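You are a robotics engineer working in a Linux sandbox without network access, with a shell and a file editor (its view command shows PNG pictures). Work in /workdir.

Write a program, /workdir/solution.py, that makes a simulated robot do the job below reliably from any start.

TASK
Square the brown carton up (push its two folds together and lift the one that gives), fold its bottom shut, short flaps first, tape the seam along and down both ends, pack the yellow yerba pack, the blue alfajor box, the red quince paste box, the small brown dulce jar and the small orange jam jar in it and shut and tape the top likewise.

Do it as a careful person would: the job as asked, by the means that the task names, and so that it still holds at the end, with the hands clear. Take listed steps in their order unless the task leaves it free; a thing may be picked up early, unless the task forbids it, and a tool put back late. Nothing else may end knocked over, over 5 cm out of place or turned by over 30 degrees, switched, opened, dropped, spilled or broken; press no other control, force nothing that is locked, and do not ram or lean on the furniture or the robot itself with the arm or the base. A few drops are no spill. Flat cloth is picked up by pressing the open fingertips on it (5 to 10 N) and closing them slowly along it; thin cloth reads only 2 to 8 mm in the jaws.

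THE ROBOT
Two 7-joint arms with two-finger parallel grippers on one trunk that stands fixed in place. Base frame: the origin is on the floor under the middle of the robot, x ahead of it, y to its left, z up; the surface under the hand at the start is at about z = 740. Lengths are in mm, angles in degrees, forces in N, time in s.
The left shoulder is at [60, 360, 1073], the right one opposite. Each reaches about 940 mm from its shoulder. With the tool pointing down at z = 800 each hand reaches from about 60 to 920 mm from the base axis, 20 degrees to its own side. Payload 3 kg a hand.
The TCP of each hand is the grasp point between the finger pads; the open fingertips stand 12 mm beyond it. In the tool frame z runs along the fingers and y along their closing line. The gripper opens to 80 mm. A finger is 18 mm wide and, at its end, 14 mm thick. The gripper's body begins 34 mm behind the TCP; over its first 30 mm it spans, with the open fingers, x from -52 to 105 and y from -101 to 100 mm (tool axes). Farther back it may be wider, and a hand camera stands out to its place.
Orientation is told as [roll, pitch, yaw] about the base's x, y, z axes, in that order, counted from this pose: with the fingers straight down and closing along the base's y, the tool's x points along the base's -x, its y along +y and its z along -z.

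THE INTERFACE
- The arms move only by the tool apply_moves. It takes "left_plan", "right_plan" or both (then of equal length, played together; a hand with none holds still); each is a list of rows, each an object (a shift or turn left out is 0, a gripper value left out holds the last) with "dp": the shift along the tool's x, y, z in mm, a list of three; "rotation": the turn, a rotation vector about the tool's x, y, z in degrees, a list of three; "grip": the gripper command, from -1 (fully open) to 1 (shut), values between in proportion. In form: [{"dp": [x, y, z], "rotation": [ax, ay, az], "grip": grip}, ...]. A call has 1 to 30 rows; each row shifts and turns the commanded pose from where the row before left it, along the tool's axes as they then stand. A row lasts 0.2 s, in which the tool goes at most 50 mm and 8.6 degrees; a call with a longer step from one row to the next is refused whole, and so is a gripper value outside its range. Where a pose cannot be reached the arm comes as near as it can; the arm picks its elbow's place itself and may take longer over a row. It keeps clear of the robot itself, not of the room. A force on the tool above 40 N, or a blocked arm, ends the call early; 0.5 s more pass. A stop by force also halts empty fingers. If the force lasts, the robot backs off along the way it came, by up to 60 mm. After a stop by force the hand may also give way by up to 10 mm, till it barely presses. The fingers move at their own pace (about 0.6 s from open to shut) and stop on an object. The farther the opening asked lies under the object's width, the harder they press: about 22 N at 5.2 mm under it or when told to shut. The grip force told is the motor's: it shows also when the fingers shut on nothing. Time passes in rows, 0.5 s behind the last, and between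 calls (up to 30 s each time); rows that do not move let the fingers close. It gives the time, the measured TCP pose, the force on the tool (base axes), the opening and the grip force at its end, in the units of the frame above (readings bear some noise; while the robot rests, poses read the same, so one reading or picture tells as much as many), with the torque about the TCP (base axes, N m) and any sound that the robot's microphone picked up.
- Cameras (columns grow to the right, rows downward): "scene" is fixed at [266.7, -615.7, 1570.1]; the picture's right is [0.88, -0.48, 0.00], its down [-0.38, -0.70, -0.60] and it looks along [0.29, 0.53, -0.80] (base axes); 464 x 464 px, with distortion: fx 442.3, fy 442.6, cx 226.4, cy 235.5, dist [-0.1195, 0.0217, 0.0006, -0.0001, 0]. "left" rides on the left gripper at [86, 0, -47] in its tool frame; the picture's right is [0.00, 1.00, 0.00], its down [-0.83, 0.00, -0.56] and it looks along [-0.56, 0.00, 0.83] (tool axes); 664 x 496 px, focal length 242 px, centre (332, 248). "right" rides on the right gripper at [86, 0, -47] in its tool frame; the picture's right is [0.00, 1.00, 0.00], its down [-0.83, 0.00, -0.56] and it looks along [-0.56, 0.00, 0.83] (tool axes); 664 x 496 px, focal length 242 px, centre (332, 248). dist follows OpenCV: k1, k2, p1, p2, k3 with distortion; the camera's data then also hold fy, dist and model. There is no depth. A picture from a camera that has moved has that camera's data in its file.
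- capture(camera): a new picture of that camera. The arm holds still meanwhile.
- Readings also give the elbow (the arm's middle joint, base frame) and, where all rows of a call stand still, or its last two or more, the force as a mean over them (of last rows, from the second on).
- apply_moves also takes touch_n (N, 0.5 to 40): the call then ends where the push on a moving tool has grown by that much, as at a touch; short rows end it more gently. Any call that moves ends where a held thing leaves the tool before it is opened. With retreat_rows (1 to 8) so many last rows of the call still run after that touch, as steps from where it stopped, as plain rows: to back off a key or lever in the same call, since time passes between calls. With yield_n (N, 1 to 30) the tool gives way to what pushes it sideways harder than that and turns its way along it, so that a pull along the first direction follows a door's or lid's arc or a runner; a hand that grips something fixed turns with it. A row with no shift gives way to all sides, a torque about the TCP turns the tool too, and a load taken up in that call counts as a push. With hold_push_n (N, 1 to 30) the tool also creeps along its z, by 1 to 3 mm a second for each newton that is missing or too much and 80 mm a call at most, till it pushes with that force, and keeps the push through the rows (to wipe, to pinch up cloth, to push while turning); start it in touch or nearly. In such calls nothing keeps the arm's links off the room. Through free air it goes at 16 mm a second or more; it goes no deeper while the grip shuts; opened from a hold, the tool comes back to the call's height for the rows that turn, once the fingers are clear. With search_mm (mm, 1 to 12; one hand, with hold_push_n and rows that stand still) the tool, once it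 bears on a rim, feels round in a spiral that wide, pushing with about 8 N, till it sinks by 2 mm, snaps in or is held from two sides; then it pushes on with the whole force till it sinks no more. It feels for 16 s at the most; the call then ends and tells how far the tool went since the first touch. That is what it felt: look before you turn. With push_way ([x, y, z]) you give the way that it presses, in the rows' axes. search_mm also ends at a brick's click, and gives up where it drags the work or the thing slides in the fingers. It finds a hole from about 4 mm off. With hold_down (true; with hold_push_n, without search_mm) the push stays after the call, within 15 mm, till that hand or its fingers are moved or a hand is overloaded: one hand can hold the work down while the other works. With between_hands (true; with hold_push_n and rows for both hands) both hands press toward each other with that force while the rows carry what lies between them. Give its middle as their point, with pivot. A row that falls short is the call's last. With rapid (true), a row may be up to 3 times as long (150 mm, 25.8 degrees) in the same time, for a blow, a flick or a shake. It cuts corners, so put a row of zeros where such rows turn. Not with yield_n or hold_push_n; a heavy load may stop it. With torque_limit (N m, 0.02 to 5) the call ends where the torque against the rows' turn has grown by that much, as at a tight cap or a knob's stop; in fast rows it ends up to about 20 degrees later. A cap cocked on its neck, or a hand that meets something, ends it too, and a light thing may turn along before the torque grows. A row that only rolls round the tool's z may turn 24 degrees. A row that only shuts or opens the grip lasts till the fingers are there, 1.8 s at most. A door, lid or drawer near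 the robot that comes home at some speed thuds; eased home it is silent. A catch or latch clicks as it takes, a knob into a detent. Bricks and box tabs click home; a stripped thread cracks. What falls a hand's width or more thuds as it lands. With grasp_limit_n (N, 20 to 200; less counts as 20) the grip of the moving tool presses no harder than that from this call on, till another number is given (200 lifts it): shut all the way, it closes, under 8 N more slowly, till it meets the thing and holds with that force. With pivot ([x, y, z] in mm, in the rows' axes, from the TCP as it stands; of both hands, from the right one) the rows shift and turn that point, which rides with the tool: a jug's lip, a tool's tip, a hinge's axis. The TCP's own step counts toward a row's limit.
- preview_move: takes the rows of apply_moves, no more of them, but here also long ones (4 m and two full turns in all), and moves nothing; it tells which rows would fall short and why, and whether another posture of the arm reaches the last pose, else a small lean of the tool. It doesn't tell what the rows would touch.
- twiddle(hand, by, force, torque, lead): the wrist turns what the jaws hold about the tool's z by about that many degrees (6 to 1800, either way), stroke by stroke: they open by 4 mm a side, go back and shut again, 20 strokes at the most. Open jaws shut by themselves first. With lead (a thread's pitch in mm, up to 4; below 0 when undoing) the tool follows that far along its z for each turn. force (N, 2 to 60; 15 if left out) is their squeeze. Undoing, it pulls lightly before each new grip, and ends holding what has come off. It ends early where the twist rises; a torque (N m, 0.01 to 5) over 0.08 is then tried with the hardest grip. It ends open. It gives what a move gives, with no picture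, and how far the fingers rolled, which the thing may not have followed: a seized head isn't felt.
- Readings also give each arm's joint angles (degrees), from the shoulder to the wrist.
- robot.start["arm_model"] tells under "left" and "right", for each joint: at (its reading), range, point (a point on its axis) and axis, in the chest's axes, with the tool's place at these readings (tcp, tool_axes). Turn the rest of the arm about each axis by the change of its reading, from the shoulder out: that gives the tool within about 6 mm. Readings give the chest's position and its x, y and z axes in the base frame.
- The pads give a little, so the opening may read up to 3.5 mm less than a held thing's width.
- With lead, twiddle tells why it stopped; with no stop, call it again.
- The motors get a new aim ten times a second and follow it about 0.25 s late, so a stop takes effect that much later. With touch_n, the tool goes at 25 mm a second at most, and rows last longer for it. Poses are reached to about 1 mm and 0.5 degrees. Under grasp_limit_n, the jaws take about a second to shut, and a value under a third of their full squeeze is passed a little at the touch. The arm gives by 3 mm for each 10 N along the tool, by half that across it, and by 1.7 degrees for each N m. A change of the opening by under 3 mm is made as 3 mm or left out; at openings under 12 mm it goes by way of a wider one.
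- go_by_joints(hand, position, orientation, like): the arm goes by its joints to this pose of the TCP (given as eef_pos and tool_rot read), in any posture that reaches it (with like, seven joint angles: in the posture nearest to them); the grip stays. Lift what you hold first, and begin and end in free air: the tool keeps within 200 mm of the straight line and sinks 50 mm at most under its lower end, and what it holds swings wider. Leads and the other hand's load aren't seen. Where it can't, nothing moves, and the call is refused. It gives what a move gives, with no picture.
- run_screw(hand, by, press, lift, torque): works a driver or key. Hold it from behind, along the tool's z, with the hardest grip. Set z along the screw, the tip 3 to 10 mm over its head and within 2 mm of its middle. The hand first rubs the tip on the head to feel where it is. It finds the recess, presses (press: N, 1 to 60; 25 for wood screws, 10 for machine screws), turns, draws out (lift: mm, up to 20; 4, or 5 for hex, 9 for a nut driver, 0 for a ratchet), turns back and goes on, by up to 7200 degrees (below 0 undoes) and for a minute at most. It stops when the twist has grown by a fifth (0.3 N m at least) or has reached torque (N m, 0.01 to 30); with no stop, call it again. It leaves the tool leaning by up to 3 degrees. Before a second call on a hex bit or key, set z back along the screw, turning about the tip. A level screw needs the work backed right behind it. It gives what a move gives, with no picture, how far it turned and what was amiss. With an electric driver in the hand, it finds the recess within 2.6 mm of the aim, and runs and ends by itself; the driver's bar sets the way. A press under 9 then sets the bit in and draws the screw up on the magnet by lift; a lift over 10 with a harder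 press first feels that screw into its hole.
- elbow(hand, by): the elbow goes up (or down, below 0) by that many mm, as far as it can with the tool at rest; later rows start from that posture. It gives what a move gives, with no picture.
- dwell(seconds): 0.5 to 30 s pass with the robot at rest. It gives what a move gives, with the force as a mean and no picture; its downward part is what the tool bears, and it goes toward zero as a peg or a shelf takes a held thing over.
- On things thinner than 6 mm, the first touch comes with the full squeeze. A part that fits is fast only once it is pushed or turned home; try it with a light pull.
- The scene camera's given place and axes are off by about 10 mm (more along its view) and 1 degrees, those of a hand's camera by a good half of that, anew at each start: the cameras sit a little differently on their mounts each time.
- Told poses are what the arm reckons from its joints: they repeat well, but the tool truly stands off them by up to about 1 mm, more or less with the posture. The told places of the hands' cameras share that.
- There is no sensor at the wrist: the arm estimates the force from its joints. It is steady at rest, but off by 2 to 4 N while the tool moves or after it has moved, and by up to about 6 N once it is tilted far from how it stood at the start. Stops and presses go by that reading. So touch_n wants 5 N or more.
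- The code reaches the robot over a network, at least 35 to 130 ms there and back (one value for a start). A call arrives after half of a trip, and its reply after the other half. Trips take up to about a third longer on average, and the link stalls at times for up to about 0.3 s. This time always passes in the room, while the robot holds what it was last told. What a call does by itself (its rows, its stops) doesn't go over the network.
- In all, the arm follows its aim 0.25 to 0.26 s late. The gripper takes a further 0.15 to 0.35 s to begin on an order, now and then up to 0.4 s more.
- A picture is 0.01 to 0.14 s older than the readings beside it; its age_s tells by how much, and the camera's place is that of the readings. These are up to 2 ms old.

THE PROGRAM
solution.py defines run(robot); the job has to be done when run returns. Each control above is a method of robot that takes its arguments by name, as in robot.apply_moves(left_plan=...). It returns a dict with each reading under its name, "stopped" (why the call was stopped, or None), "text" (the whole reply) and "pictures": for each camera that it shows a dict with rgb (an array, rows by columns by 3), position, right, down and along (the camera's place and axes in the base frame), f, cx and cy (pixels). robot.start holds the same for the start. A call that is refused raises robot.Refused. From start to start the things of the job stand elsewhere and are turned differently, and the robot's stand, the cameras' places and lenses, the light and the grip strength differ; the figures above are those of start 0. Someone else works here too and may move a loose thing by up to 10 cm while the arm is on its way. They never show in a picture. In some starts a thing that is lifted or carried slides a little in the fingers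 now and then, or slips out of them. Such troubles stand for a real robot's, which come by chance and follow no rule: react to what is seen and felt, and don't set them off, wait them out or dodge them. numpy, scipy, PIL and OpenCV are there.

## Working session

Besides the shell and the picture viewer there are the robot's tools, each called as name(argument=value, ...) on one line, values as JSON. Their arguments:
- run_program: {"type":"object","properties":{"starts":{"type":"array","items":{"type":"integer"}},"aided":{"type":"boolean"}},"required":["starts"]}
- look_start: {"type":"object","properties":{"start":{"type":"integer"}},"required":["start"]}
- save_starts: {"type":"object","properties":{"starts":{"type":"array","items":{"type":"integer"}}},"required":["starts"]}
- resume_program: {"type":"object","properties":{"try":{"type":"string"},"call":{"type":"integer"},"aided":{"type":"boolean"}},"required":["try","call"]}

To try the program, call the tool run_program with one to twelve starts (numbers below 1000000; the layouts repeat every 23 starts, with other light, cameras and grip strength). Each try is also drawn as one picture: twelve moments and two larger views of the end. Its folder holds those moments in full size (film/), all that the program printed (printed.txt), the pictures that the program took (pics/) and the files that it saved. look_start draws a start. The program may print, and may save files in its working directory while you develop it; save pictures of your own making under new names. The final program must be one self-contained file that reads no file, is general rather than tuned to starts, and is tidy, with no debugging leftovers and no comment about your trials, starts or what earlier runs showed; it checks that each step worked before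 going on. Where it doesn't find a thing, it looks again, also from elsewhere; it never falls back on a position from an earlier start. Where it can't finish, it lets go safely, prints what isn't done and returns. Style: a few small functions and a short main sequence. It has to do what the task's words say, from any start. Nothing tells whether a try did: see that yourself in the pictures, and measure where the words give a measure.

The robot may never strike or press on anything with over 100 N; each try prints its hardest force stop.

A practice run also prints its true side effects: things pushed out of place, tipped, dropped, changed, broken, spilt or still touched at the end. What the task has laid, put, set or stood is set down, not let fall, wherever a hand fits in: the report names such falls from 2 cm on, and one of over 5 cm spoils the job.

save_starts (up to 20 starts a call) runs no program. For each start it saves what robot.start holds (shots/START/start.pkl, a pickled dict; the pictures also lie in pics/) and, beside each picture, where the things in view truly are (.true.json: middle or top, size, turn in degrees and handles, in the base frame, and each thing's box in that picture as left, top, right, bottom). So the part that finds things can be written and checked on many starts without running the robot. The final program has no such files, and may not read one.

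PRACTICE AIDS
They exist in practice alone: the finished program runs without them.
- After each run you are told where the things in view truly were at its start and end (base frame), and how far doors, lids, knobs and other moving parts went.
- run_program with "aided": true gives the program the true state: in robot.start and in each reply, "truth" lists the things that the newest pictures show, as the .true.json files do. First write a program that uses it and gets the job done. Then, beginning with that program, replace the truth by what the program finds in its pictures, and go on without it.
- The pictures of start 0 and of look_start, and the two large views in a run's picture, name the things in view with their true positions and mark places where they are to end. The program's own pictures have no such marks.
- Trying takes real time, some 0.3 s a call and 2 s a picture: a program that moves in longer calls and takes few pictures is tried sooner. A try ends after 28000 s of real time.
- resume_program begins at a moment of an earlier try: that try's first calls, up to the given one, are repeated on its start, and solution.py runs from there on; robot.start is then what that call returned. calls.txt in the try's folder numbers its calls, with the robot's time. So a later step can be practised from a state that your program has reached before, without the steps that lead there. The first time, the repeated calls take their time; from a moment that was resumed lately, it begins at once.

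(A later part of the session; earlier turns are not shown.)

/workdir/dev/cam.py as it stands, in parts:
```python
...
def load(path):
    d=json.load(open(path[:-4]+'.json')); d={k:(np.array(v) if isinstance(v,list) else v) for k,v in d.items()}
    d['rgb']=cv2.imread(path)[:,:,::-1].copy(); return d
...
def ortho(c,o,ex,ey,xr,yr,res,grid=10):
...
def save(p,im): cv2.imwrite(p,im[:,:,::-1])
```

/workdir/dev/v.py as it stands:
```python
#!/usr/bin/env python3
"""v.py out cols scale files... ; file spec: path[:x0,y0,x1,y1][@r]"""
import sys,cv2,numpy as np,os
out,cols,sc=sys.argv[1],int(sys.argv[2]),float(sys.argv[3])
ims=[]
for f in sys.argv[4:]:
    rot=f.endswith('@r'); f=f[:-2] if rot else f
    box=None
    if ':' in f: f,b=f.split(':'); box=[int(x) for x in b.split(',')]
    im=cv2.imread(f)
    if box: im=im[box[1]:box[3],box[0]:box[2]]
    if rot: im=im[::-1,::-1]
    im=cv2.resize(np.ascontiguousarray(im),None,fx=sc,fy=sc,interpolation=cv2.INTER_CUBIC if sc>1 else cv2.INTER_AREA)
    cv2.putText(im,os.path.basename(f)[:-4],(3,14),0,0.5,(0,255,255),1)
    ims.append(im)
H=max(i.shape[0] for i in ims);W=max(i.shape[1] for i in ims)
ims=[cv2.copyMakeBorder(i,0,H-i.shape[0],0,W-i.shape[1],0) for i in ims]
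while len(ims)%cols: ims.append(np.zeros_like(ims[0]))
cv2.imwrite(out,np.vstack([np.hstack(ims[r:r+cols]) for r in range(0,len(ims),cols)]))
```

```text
truly, at the start (base frame, mm): brown carton middle [606.0, -113.0, 742.0], turned -103.0 degrees; yellow yerba pack middle [654.0, 174.0, 775.0], turned 95.0 degrees; brown carton inside top [563.0, -103.0, 823.0], turned -103.0 degrees; blue alfajor box middle [562.0, 166.0, 771.0], turned 95.0 degrees; red quince paste box middle [789.0, 186.0, 767.0], turned 95.0 degrees; small brown dulce jar middle [733.0, 129.0, 779.0], turned 95.0 degrees; small orange jam jar middle [724.0, 232.0, 779.0], turned 95.0 degrees; brown carton back bottom flap middle [481.0, -248.0, 751.0], turned to 0.0 degrees (shut 90.0, open 0.0); brown carton back wall middle [570.0, -269.0, 751.0], turned to 178.0 degrees (shut 90.0, open 0.0); brown carton front bottom flap middle [518.0, -93.0, 742.0], turned to 0.0 degrees (shut 90.0, open 0.0); brown carton left bottom flap middle [530.0, -55.0, 748.0], turned to 0.0 degrees (shut 90.0, open 0.0); brown carton left wall middle [616.0, -74.0, 748.0], turned to 2.0 degrees (shut 90.0, open 0.0); brown carton back top flap middle [659.0, -290.0, 751.0], turned to 0.0 degrees (shut 90.0, open 0.0); brown carton front top flap middle [695.0, -134.0, 742.0], turned to 0.0 degrees (shut 90.0, open 0.0); brown carton left top flap middle [701.0, -94.0, 748.0], turned to 0.0 degrees (shut 90.0, open 0.0); green parts tray middle [667.0, 175.0, 746.0], turned 95.0 degrees
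truly, at the end (base frame, mm): brown carton middle [606.0, -113.0, 742.0], turned -103.0 degrees; yellow yerba pack middle [654.0, 174.0, 775.0], turned 95.0 degrees; brown carton inside top [563.0, -103.0, 823.0], turned -103.0 degrees; blue alfajor box middle [562.0, 166.0, 771.0], turned 95.0 degrees; red quince paste box middle [789.0, 186.0, 767.0], turned 95.0 degrees; small brown dulce jar middle [733.0, 129.0, 779.0], turned 95.0 degrees; small orange jam jar middle [724.0, 232.0, 779.0], turned 95.0 degrees; brown carton back bottom flap middle [481.0, -248.0, 751.0], turned to 0.0 degrees (shut 90.0, open 0.0); brown carton back wall middle [570.0, -269.0, 751.0], turned to 178.0 degrees (shut 90.0, open 0.0); brown carton back top flap middle [659.0, -290.0, 751.0], turned to 0.0 degrees (shut 90.0, open 0.0); brown carton left bottom flap middle [530.0, -55.0, 748.0], turned to 0.0 degrees (shut 90.0, open 0.0); green parts tray middle [667.0, 175.0, 746.0], turned 95.0 degrees; brown carton front bottom flap middle [518.0, -93.0, 742.0], turned to 0.0 degrees (shut 90.0, open 0.0); red tape gun middle [591.0, -530.0, 769.0], turned 14.0 degrees; brown carton left wall middle [616.0, -74.0, 748.0], turned to 2.0 degrees (shut 90.0, open 0.0)
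truly, parts that move: brown carton back bottom flap turns from 90 (shut) to 0 (open) degrees: 0 at the start, 0 to 0 on the way, 0 at the end; brown carton back wall turns from 90 (shut) to 0 (open) degrees: 178 at the start, 178 to 178 on the way, 178 at the end; brown carton front bottom flap turns from 90 (shut) to 0 (open) degrees: 0 at the start, 0 to 0 on the way, 0 at the end; brown carton left bottom flap turns from 90 (shut) to 0 (open) degrees: 0 at the start, 0 to 0 on the way, 0 at the end; brown carton left wall turns from 90 (shut) to 0 (open) degrees: 2 at the start, 2 to 2 on the way, 2 at the end; brown carton back top flap turns from 90 (shut) to 0 (open) degrees: 0 at the start, 0 to 0 on the way, 0 at the end; brown carton front top flap turns from 90 (shut) to 0 (open) degrees: 0 at the start, 0 to 0 on the way, 0 at the end; brown carton left top flap turns from 90 (shut) to 0 (open) degrees: 0 at the start, 0 to 0 on the way, 0 at the end

start 7: the program ran to its end; ended at 15 s after 13 calls; force stops 0; side effects: none; picture: runs/034_start7/film.png
truly, at the start (base frame, mm): brown carton middle [621.0, -280.0, 742.0], turned -86.0 degrees; yellow yerba pack middle [667.0, 82.0, 775.0], turned -128.0 degrees; brown carton inside top [577.0, -284.0, 823.0], turned -86.0 degrees; blue alfajor box middle [739.0, 25.0, 771.0], turned -128.0 degrees; red quince paste box middle [561.0, 166.0, 767.0], turned -128.0 degrees; small brown dulce jar middle [640.0, 169.0, 779.0], turned -128.0 degrees; small orange jam jar middle [576.0, 88.0, 779.0], turned -128.0 degrees; brown carton back bottom flap middle [542.0, -447.0, 751.0], turned to 0.0 degrees (shut 90.0, open 0.0); brown carton front bottom flap middle [530.0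, -287.0, 742.0], turned to 0.0 degrees (shut 90.0, open 0.0); brown carton back wall middle [633.0, -440.0, 751.0], turned to 178.0 degrees (shut 90.0, open 0.0); brown carton left bottom flap middle [531.0, -247.0, 748.0], turned to 0.0 degrees (shut 90.0, open 0.0); brown carton left wall middle [618.0, -240.0, 748.0], turned to 2.0 degrees (shut 90.0, open 0.0); brown carton back top flap middle [725.0, -433.0, 751.0], turned to 0.0 degrees (shut 90.0, open 0.0); brown carton front top flap middle [712.0, -273.0, 742.0], turned to 0.0 degrees (shut 90.0, open 0.0); brown carton left top flap middle [705.0, -234.0, 748.0], turned to 0.0 degrees (shut 90.0, open 0.0); red tape gun middle [670.0, -659.0, 769.0], turned 22.0 degrees
truly, at the end (base frame, mm): brown carton middle [621.0, -280.0, 742.0], turned -86.0 degrees; yellow yerba pack middle [667.0, 82.0, 775.0], turned -128.0 degrees; brown carton inside top [577.0, -284.0, 823.0], turned -86.0 degrees; blue alfajor box middle [739.0, 25.0, 771.0], turned -128.0 degrees; red quince paste box middle [561.0, 166.0, 767.0], turned -128.0 degrees; small brown dulce jar middle [640.0, 169.0, 779.0], turned -128.0 degrees; small orange jam jar middle [576.0, 88.0, 779.0], turned -128.0 degrees; brown carton left bottom flap middle [531.0, -247.0, 748.0], turned to 0.0 degrees (shut 90.0, open 0.0); brown carton front bottom flap middle [530.0, -287.0, 742.0], turned to 0.0 degrees (shut 90.0, open 0.0); brown carton back bottom flap middle [542.0, -447.0, 751.0], turned to 0.0 degrees (shut 90.0, open 0.0); brown carton left wall middle [618.0, -240.0, 748.0], turned to 2.0 degrees (shut 90.0, open 0.0); green parts tray middle [656.0, 90.0, 746.0], turned -128.0 degrees; brown carton back wall middle [633.0,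 -440.0, 751.0], turned to 178.0 degrees (shut 90.0, open 0.0); brown carton left top flap middle [705.0, -234.0, 748.0], turned to 0.0 degrees (shut 90.0, open 0.0); brown carton front top flap middle [712.0, -273.0, 742.0], turned to 0.0 degrees (shut 90.0, open 0.0)
truly, parts that move: brown carton back bottom flap turns from 90 (shut) to 0 (open) degrees: 0 at the start, 0 to 0 on the way, 0 at the end; brown carton front bottom flap turns from 90 (shut) to 0 (open) degrees: 0 at the start, 0 to 0 on the way, 0 at the end; brown carton back wall turns from 90 (shut) to 0 (open) degrees: 178 at the start, 178 to 178 on the way, 178 at the end; brown carton left bottom flap turns from 90 (shut) to 0 (open) degrees: 0 at the start, 0 to 0 on the way, 0 at the end; brown carton left wall turns from 90 (shut) to 0 (open) degrees: 2 at the start, 2 to 2 on the way, 2 at the end; brown carton back top flap turns from 90 (shut) to 0 (open) degrees: 0 at the start, 0 to 0 on the way, 0 at the end; brown carton front top flap turns from 90 (shut) to 0 (open) degrees: 0 at the start, 0 to 0 on the way, 0 at the end; brown carton left top flap turns from 90 (shut) to 0 (open) degrees: 0 at the start, 0 to 0 on the way, 0 at the end

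start 8: the program ran to its end; ended at 13 s after 13 calls; force stops 0; side effects: none; picture: runs/034_start8/film.png
truly, at the start (base frame, mm): brown carton middle [495.0, -171.0, 742.0], turned -89.0 degrees; yellow yerba pack middle [616.0, 177.0, 775.0], turned 124.0 degrees; brown carton inside top [450.0, -172.0, 823.0], turned -89.0 degrees; blue alfajor box middle [540.0, 125.0, 771.0], turned 124.0 degrees; red quince paste box middle [728.0, 252.0, 767.0], turned 124.0 degrees; small brown dulce jar middle [707.0, 175.0, 779.0], turned 124.0 degrees; small orange jam jar middle [650.0, 262.0, 779.0], turned 124.0 degrees; green parts tray middle [627.0, 184.0, 746.0], turned 124.0 degrees; brown carton back wall middle [497.0, -331.0, 751.0], turned to 178.0 degrees (shut 90.0, open 0.0); brown carton left wall middle [494.0, -131.0, 748.0], turned to 2.0 degrees (shut 90.0, open 0.0); brown carton back bottom flap middle [405.0, -332.0, 751.0], turned to 0.0 degrees (shut 90.0, open 0.0); brown carton front bottom flap middle [403.0, -172.0, 742.0], turned to 0.0 degrees (shut 90.0, open 0.0); brown carton left bottom flap middle [407.0, -132.0, 748.0], turned to 0.0 degrees (shut 90.0, open 0.0); brown carton back top flap middle [588.0, -330.0, 751.0], turned to 0.0 degrees (shut 90.0, open 0.0); brown carton front top flap middle [586.0, -170.0, 742.0], turned to 0.0 degrees (shut 90.0, open 0.0); brown carton left top flap middle [582.0, -130.0, 748.0], turned to 0.0 degrees (shut 90.0, open 0.0)
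truly, at the end (base frame, mm): brown carton middle [495.0, -171.0, 742.0], turned -89.0 degrees; yellow yerba pack middle [616.0, 177.0, 775.0], turned 124.0 degrees; brown carton inside top [450.0, -172.0, 823.0], turned -89.0 degrees; blue alfajor box middle [540.0, 125.0, 771.0], turned 124.0 degrees; red quince paste box middle [728.0, 252.0, 767.0], turned 124.0 degrees; small brown dulce jar middle [707.0, 175.0, 779.0], turned 124.0 degrees; small orange jam jar middle [650.0, 262.0, 779.0], turned 124.0 degrees; brown carton back wall middle [497.0, -331.0, 751.0], turned to 178.0 degrees (shut 90.0, open 0.0); brown carton back bottom flap middle [405.0, -332.0, 751.0], turned to 0.0 degrees (shut 90.0, open 0.0); brown carton back top flap middle [588.0, -330.0, 751.0], turned to 0.0 degrees (shut 90.0, open 0.0); brown carton front bottom flap middle [403.0, -172.0, 742.0], turned to 0.0 degrees (shut 90.0, open 0.0); brown carton left wall middle [494.0, -131.0, 748.0], turned to 2.0 degrees (shut 90.0, open 0.0); brown carton left bottom flap middle [407.0, -132.0, 748.0], turned to 0.0 degrees (shut 90.0, open 0.0); green parts tray middle [627.0, 184.0, 746.0], turned 124.0 degrees; brown carton front top flap middle [586.0, -170.0, 742.0], turned to 0.0 degrees (shut 90.0, open 0.0); brown carton left top flap middle [582.0, -130.0, 748.0], turned to 0.0 degrees (shut 90.0, open 0.0)
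truly, parts that move: brown carton back wall turns from 90 (shut) to 0 (open) degrees: 178 at the start, 178 to 178 on the way, 178 at the end; brown carton left wall turns from 90 (shut) to 0 (open) degrees: 2 at the start, 2 to 2 on the way, 2 at the end; brown carton back bottom flap turns from 90 (shut) to 0 (open) degrees: 0 at the start, 0 to 0 on the way, 0 at the end; brown carton front bottom flap turns from 90 (shut) to 0 (open) degrees: 0 at the start, 0 to 0 on the way, 0 at the end; brown carton left bottom flap turns from 90 (shut) to 0 (open) degrees: 0 at the start, 0 to 0 on the way, 0 at the end; brown carton back top flap turns from 90 (shut) to 0 (open) degrees: 0 at the start, 0 to 0 on the way, 0 at the end; brown carton front top flap turns from 90 (shut) to 0 (open) degrees: 0 at the start, 0 to 0 on the way, 0 at the end; brown carton left top flap turns from 90 (shut) to 0 (open) degrees: 0 at the start, 0 to 0 on the way, 0 at the end

start 9: the program ran to its end; ended at 14 s after 13 calls; force stops 0; side effects: none; picture: runs/034_start9/film.png
truly, at the start (base frame, mm): brown carton middle [413.0, -165.0, 742.0], turned -79.0 degrees; yellow yerba pack middle [558.0, 169.0, 775.0], turned 101.0 degrees; brown carton inside top [370.0, -174.0, 823.0], turned -79.0 degrees; blue alfajor box middle [468.0, 151.0, 771.0], turned 101.0 degrees; red quince paste box middle [690.0, 196.0, 767.0], turned 101.0 degrees; small brown dulce jar middle [642.0, 133.0, 779.0], turned 101.0 degrees; small orange jam jar middle [621.0, 235.0, 779.0], turned 101.0 degrees; brown carton back top flap middle [532.0, -306.0, 751.0], turned to 0.0 degrees (shut 90.0, open 0.0); carton leaflet middle [721.0, -226.0, 873.0], turned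 -84.0 degrees; brown carton right top flap middle [536.0, -346.0, 745.0], turned to -0.0 degrees (shut 90.0, open 0.0); brown carton back wall middle [443.0, -323.0, 751.0], turned to 178.0 degrees (shut 90.0, open 0.0); green parts tray middle [571.0, 172.0, 746.0], turned 101.0 degrees; brown carton right wall middle [450.0, -362.0, 745.0], turned to 2.0 degrees (shut 90.0, open 0.0); brown carton front top flap middle [503.0, -149.0, 742.0], turned to 0.0 degrees (shut 90.0, open 0.0); brown carton left top flap middle [492.0, -110.0, 748.0], turned to 0.0 degrees (shut 90.0, open 0.0); brown carton back bottom flap middle [353.0, -339.0, 751.0], turned to 0.0 degrees (shut 90.0, open 0.0)
truly, at the end (base frame, mm): brown carton middle [413.0, -165.0, 742.0], turned -79.0 degrees; yellow yerba pack middle [558.0, 169.0, 775.0], turned 101.0 degrees; brown carton inside top [370.0, -174.0, 823.0], turned -79.0 degrees; blue alfajor box middle [468.0, 151.0, 771.0], turned 101.0 degrees; red quince paste box middle [690.0, 196.0, 767.0], turned 101.0 degrees; small brown dulce jar middle [642.0, 133.0, 779.0], turned 101.0 degrees; small orange jam jar middle [621.0, 235.0, 779.0], turned 101.0 degrees; brown carton back wall middle [443.0, -323.0, 751.0], turned to 178.0 degrees (shut 90.0, open 0.0); brown carton back top flap middle [532.0, -306.0, 751.0], turned to 0.0 degrees (shut 90.0, open 0.0); brown carton right wall middle [450.0, -362.0, 745.0], turned to 2.0 degrees (shut 90.0, open 0.0); brown carton right top flap middle [536.0, -346.0, 745.0], turned to -0.0 degrees (shut 90.0, open 0.0); brown carton back bottom flap middle [353.0, -339.0, 751.0], turned to 0.0 degrees (shut 90.0, open 0.0); green parts tray middle [571.0, 172.0, 746.0], turned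 101.0 degrees; carton leaflet middle [721.0, -226.0, 873.0], turned -84.0 degrees; brown carton right bottom flap middle [364.0, -378.0, 745.0], turned to -0.0 degrees (shut 90.0, open 0.0); brown carton front top flap middle [503.0, -149.0, 742.0], turned to 0.0 degrees (shut 90.0, open 0.0)
truly, parts that move: brown carton back top flap turns from 90 (shut) to 0 (open) degrees: 0 at the start, 0 to 0 on the way, 0 at the end; brown carton right top flap turns from 90 (shut) to 0 (open) degrees: -0 at the start, -0 to -0 on the way, -0 at the end; brown carton back wall turns from 90 (shut) to 0 (open) degrees: 178 at the start, 178 to 178 on the way, 178 at the end; brown carton right wall turns from 90 (shut) to 0 (open) degrees: 2 at the start, 2 to 2 on the way, 2 at the end; brown carton front top flap turns from 90 (shut) to 0 (open) degrees: 0 at the start, 0 to 0 on the way, 0 at the end; brown carton left top flap turns from 90 (shut) to 0 (open) degrees: 0 at the start, 0 to 0 on the way, 0 at the end; brown carton back bottom flap turns from 90 (shut) to 0 (open) degrees: 0 at the start, 0 to 0 on the way, 0 at the end; brown carton left wall turns from 90 (shut) to 0 (open) degrees: 2 at the start, 2 to 2 on the way, 2 at the end

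start 10: the program ran to its end; ended at 13 s after 13 calls; force stops 0; side effects: none; picture: runs/034_start10/film.png
truly, at the start (base frame, mm): brown carton middle [499.0, -237.0, 742.0], turned -63.0 degrees; yellow yerba pack middle [655.0, 80.0, 775.0], turned 169.0 degrees; brown carton inside top [460.0, -257.0, 823.0], turned -63.0 degrees; blue alfajor box middle [637.0, -10.0, 771.0], turned 169.0 degrees; red quince paste box middle [680.0, 213.0, 767.0], turned 169.0 degrees; small brown dulce jar middle [720.0, 144.0, 779.0], turned 169.0 degrees; small orange jam jar middle [618.0, 164.0, 779.0], turned 169.0 degrees; brown carton left wall middle [481.0, -201.0, 748.0], turned to 2.0 degrees (shut 90.0, open 0.0); green parts tray middle [657.0, 93.0, 746.0], turned 169.0 degrees; brown carton left bottom flap middle [403.0, -241.0, 748.0], turned to 0.0 degrees (shut 90.0, open 0.0); brown carton front bottom flap middle [418.0, -278.0, 742.0], turned to 0.0 degrees (shut 90.0, open 0.0); brown carton left top flap middle [559.0, -161.0, 748.0], turned to 0.0 degrees (shut 90.0, open 0.0); brown carton front top flap middle [581.0, -195.0, 742.0], turned to 0.0 degrees (shut 90.0, open 0.0); brown carton back wall middle [572.0, -379.0, 751.0], turned to 178.0 degrees (shut 90.0, open 0.0); brown carton back bottom flap middle [491.0, -421.0, 751.0], turned to 0.0 degrees (shut 90.0, open 0.0); brown carton back top flap middle [653.0, -337.0, 751.0], turned to 0.0 degrees (shut 90.0, open 0.0)
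truly, at the end (base frame, mm): brown carton middle [499.0, -237.0, 742.0], turned -63.0 degrees; yellow yerba pack middle [655.0, 80.0, 775.0], turned 169.0 degrees; brown carton inside top [460.0, -257.0, 823.0], turned -63.0 degrees; blue alfajor box middle [637.0, -10.0, 771.0], turned 169.0 degrees; red quince paste box middle [680.0, 213.0, 767.0], turned 169.0 degrees; small brown dulce jar middle [720.0, 144.0, 779.0], turned 169.0 degrees; small orange jam jar middle [618.0, 164.0, 779.0], turned 169.0 degrees; brown carton left bottom flap middle [403.0, -241.0, 748.0], turned to 0.0 degrees (shut 90.0, open 0.0); brown carton front bottom flap middle [418.0, -278.0, 742.0], turned to 0.0 degrees (shut 90.0, open 0.0); brown carton left wall middle [481.0, -201.0, 748.0], turned to 2.0 degrees (shut 90.0, open 0.0); brown carton back bottom flap middle [491.0, -421.0, 751.0], turned to 0.0 degrees (shut 90.0, open 0.0); brown carton back wall middle [572.0, -379.0, 751.0], turned to 178.0 degrees (shut 90.0, open 0.0); brown carton left top flap middle [559.0, -161.0, 748.0], turned to 0.0 degrees (shut 90.0, open 0.0); brown carton front top flap middle [581.0, -195.0, 742.0], turned to 0.0 degrees (shut 90.0, open 0.0); brown carton back top flap middle [653.0, -337.0, 751.0], turned to 0.0 degrees (shut 90.0, open 0.0); green parts tray middle [657.0, 93.0, 746.0], turned 169.0 degrees
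truly, parts that move: brown carton left wall turns from 90 (shut) to 0 (open) degrees: 2 at the start, 2 to 2 on the way, 2 at the end; brown carton left bottom flap turns from 90 (shut) to 0 (open) degrees: 0 at the start, 0 to 0 on the way, 0 at the end; brown carton front bottom flap turns from 90 (shut) to 0 (open) degrees: 0 at the start, 0 to 0 on the way, 0 at the end; brown carton left top flap turns from 90 (shut) to 0 (open) degrees: 0 at the start, 0 to 0 on the way, 0 at the end; brown carton front top flap turns from 90 (shut) to 0 (open) degrees: 0 at the start, 0 to 0 on the way, 0 at the end; brown carton back wall turns from 90 (shut) to 0 (open) degrees: 178 at the start, 178 to 178 on the way, 178 at the end; brown carton back bottom flap turns from 90 (shut) to 0 (open) degrees: 0 at the start, 0 to 0 on the way, 0 at the end; brown carton back top flap turns from 90 (shut) to 0 (open) degrees: 0 at the start, 0 to 0 on the way, 0 at the end

start 11: the program ran to its end; ended at 15 s after 13 calls; force stops 0; side effects: none; picture: runs/034_start11/film.png
truly, at the start (base frame, mm): brown carton middle [736.0, -260.0, 742.0], turned -91.0 degrees; yellow yerba pack middle [755.0, 106.0, 775.0], turned -8.0 degrees; brown carton inside top [692.0, -259.0, 823.0], turned -91.0 degrees; blue alfajor box middle [767.0, 197.0, 771.0], turned -8.0 degrees; red quince paste box middle [737.0, -28.0, 767.0], turned -8.0 degrees; small brown dulce jar middle [693.0, 38.0, 779.0], turned -8.0 degrees; small orange jam jar middle [796.0, 25.0, 779.0], turned -8.0 degrees; brown carton front bottom flap middle [645.0, -258.0, 742.0], turned to 0.0 degrees (shut 90.0, open 0.0); brown carton left bottom flap middle [650.0, -218.0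, 748.0], turned to 0.0 degrees (shut 90.0, open 0.0); brown carton back bottom flap middle [641.0, -417.0, 751.0], turned to 0.0 degrees (shut 90.0, open 0.0); brown carton left wall middle [737.0, -220.0, 748.0], turned to 2.0 degrees (shut 90.0, open 0.0); brown carton back wall middle [732.0, -420.0, 751.0], turned to 178.0 degrees (shut 90.0, open 0.0); brown carton left top flap middle [825.0, -222.0, 748.0], turned to 0.0 degrees (shut 90.0, open 0.0); brown carton front top flap middle [828.0, -262.0, 742.0], turned to 0.0 degrees (shut 90.0, open 0.0); green parts tray middle [753.0, 93.0, 746.0], turned -8.0 degrees; brown carton back top flap middle [823.0, -422.0, 751.0], turned to 0.0 degrees (shut 90.0, open 0.0)
truly, at the end (base frame, mm): brown carton middle [736.0, -260.0, 742.0], turned -91.0 degrees; yellow yerba pack middle [755.0, 106.0, 775.0], turned -8.0 degrees; brown carton inside top [692.0, -259.0, 823.0], turned -91.0 degrees; blue alfajor box middle [767.0, 197.0, 771.0], turned -8.0 degrees; red quince paste box middle [737.0, -28.0, 767.0], turned -8.0 degrees; small brown dulce jar middle [693.0, 38.0, 779.0], turned -8.0 degrees; small orange jam jar middle [796.0, 25.0, 779.0], turned -8.0 degrees; brown carton front bottom flap middle [645.0, -258.0, 742.0], turned to 0.0 degrees (shut 90.0, open 0.0); brown carton left bottom flap middle [650.0, -218.0, 748.0], turned to 0.0 degrees (shut 90.0, open 0.0); brown carton back bottom flap middle [641.0, -417.0, 751.0], turned to 0.0 degrees (shut 90.0, open 0.0); brown carton left wall middle [737.0, -220.0, 748.0], turned to 2.0 degrees (shut 90.0, open 0.0)
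truly, parts that move: brown carton front bottom flap turns from 90 (shut) to 0 (open) degrees: 0 at the start, 0 to 0 on the way, 0 at the end; brown carton left bottom flap turns from 90 (shut) to 0 (open) degrees: 0 at the start, 0 to 0 on the way, 0 at the end; brown carton back bottom flap turns from 90 (shut) to 0 (open) degrees: 0 at the start, 0 to 0 on the way, 0 at the end; brown carton left wall turns from 90 (shut) to 0 (open) degrees: 2 at the start, 2 to 2 on the way, 2 at the end; brown carton back wall turns from 90 (shut) to 0 (open) degrees: 178 at the start, 178 to 178 on the way, 178 at the end; brown carton left top flap turns from 90 (shut) to 0 (open) degrees: 0 at the start, 0 to 0 on the way, 0 at the end; brown carton front top flap turns from 90 (shut) to 0 (open) degrees: 0 at the start, 0 to 0 on the way, 0 at the end; brown carton back top flap turns from 90 (shut) to 0 (open) degrees: 0 at the start, 0 to 0 on the way, 0 at the end
```

```bash
cd /workdir/dev; ls ../runs/034_start0/pics | tr '\n' ' '; python3 v.py a.png 4 0.55 $(for k in 002_left 006_left 009_left 012_left 003_right 007_right 010_right 013_right; do echo ../runs/034_start0/pics/$k.png@r; done); cat > t.py <<'E'
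from cam import *
import glob
tiles=[]
for s in range(23):
    c=load(f'../runs/034_start{s}/pics/004_scene.png' if s<12 else f'../shots/{s}/pics/000_scene.png')
    if s<12: c=load(f'../runs/034_start{s}/pics/003_right.png')
    im=ortho(c,[0,0,745],[0,-1,0],[1,0,0],(-300,850),(150,1000),3.6,0)
    for x in range(200,1001,100): cv2.line(im,(0,int((1000-x)/3.6)),(8 if x%500 else 20,int((1000-x)/3.6)),(0,255,255))
    for y in range(-200,801,100): cv2.line(im,(int((y+300)/3.6),im.shape[0]),(int((y+300)/3.6),im.shape[0]-(8 if y%500 else 20)),(0,255,255))
    cv2.putText(im,str(s),(22,14),0,0.5,(255,255,0),1); tiles.append(im)
tiles.append(tiles[0]*0)
save('b.png',np.vstack([np.hstack(tiles[i:i+4]) for i in range(0,24,4)]))
E
python3 t.py
```

```text
000_left.json 000_left.png 000_right.json 000_right.png 000_scene.json 000_scene.png 002_left.json 002_left.png 003_right.json 003_right.png 004_scene.json 004_scene.png 006_left.json 006_left.png 007_right.json 007_right.png 010_left.json 010_left.png 011_right.json 011_right.png 013_left.json 013_left.png 014_right.json 014_right.png [ WARN:0@0.034] global loadsave.cpp:275 findDecoder imread_('../runs/034_start0/pics/009_left.png'): can't open/read file: check file path/integrity
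Traceback (most recent call last):
  File "/workdir/dev/v.py", line 12, in <module>
    if rot: im=im[::-1,::-1]
               ~~^^^^^^^^^^^
TypeError: 'NoneType' object is not subscriptable
```

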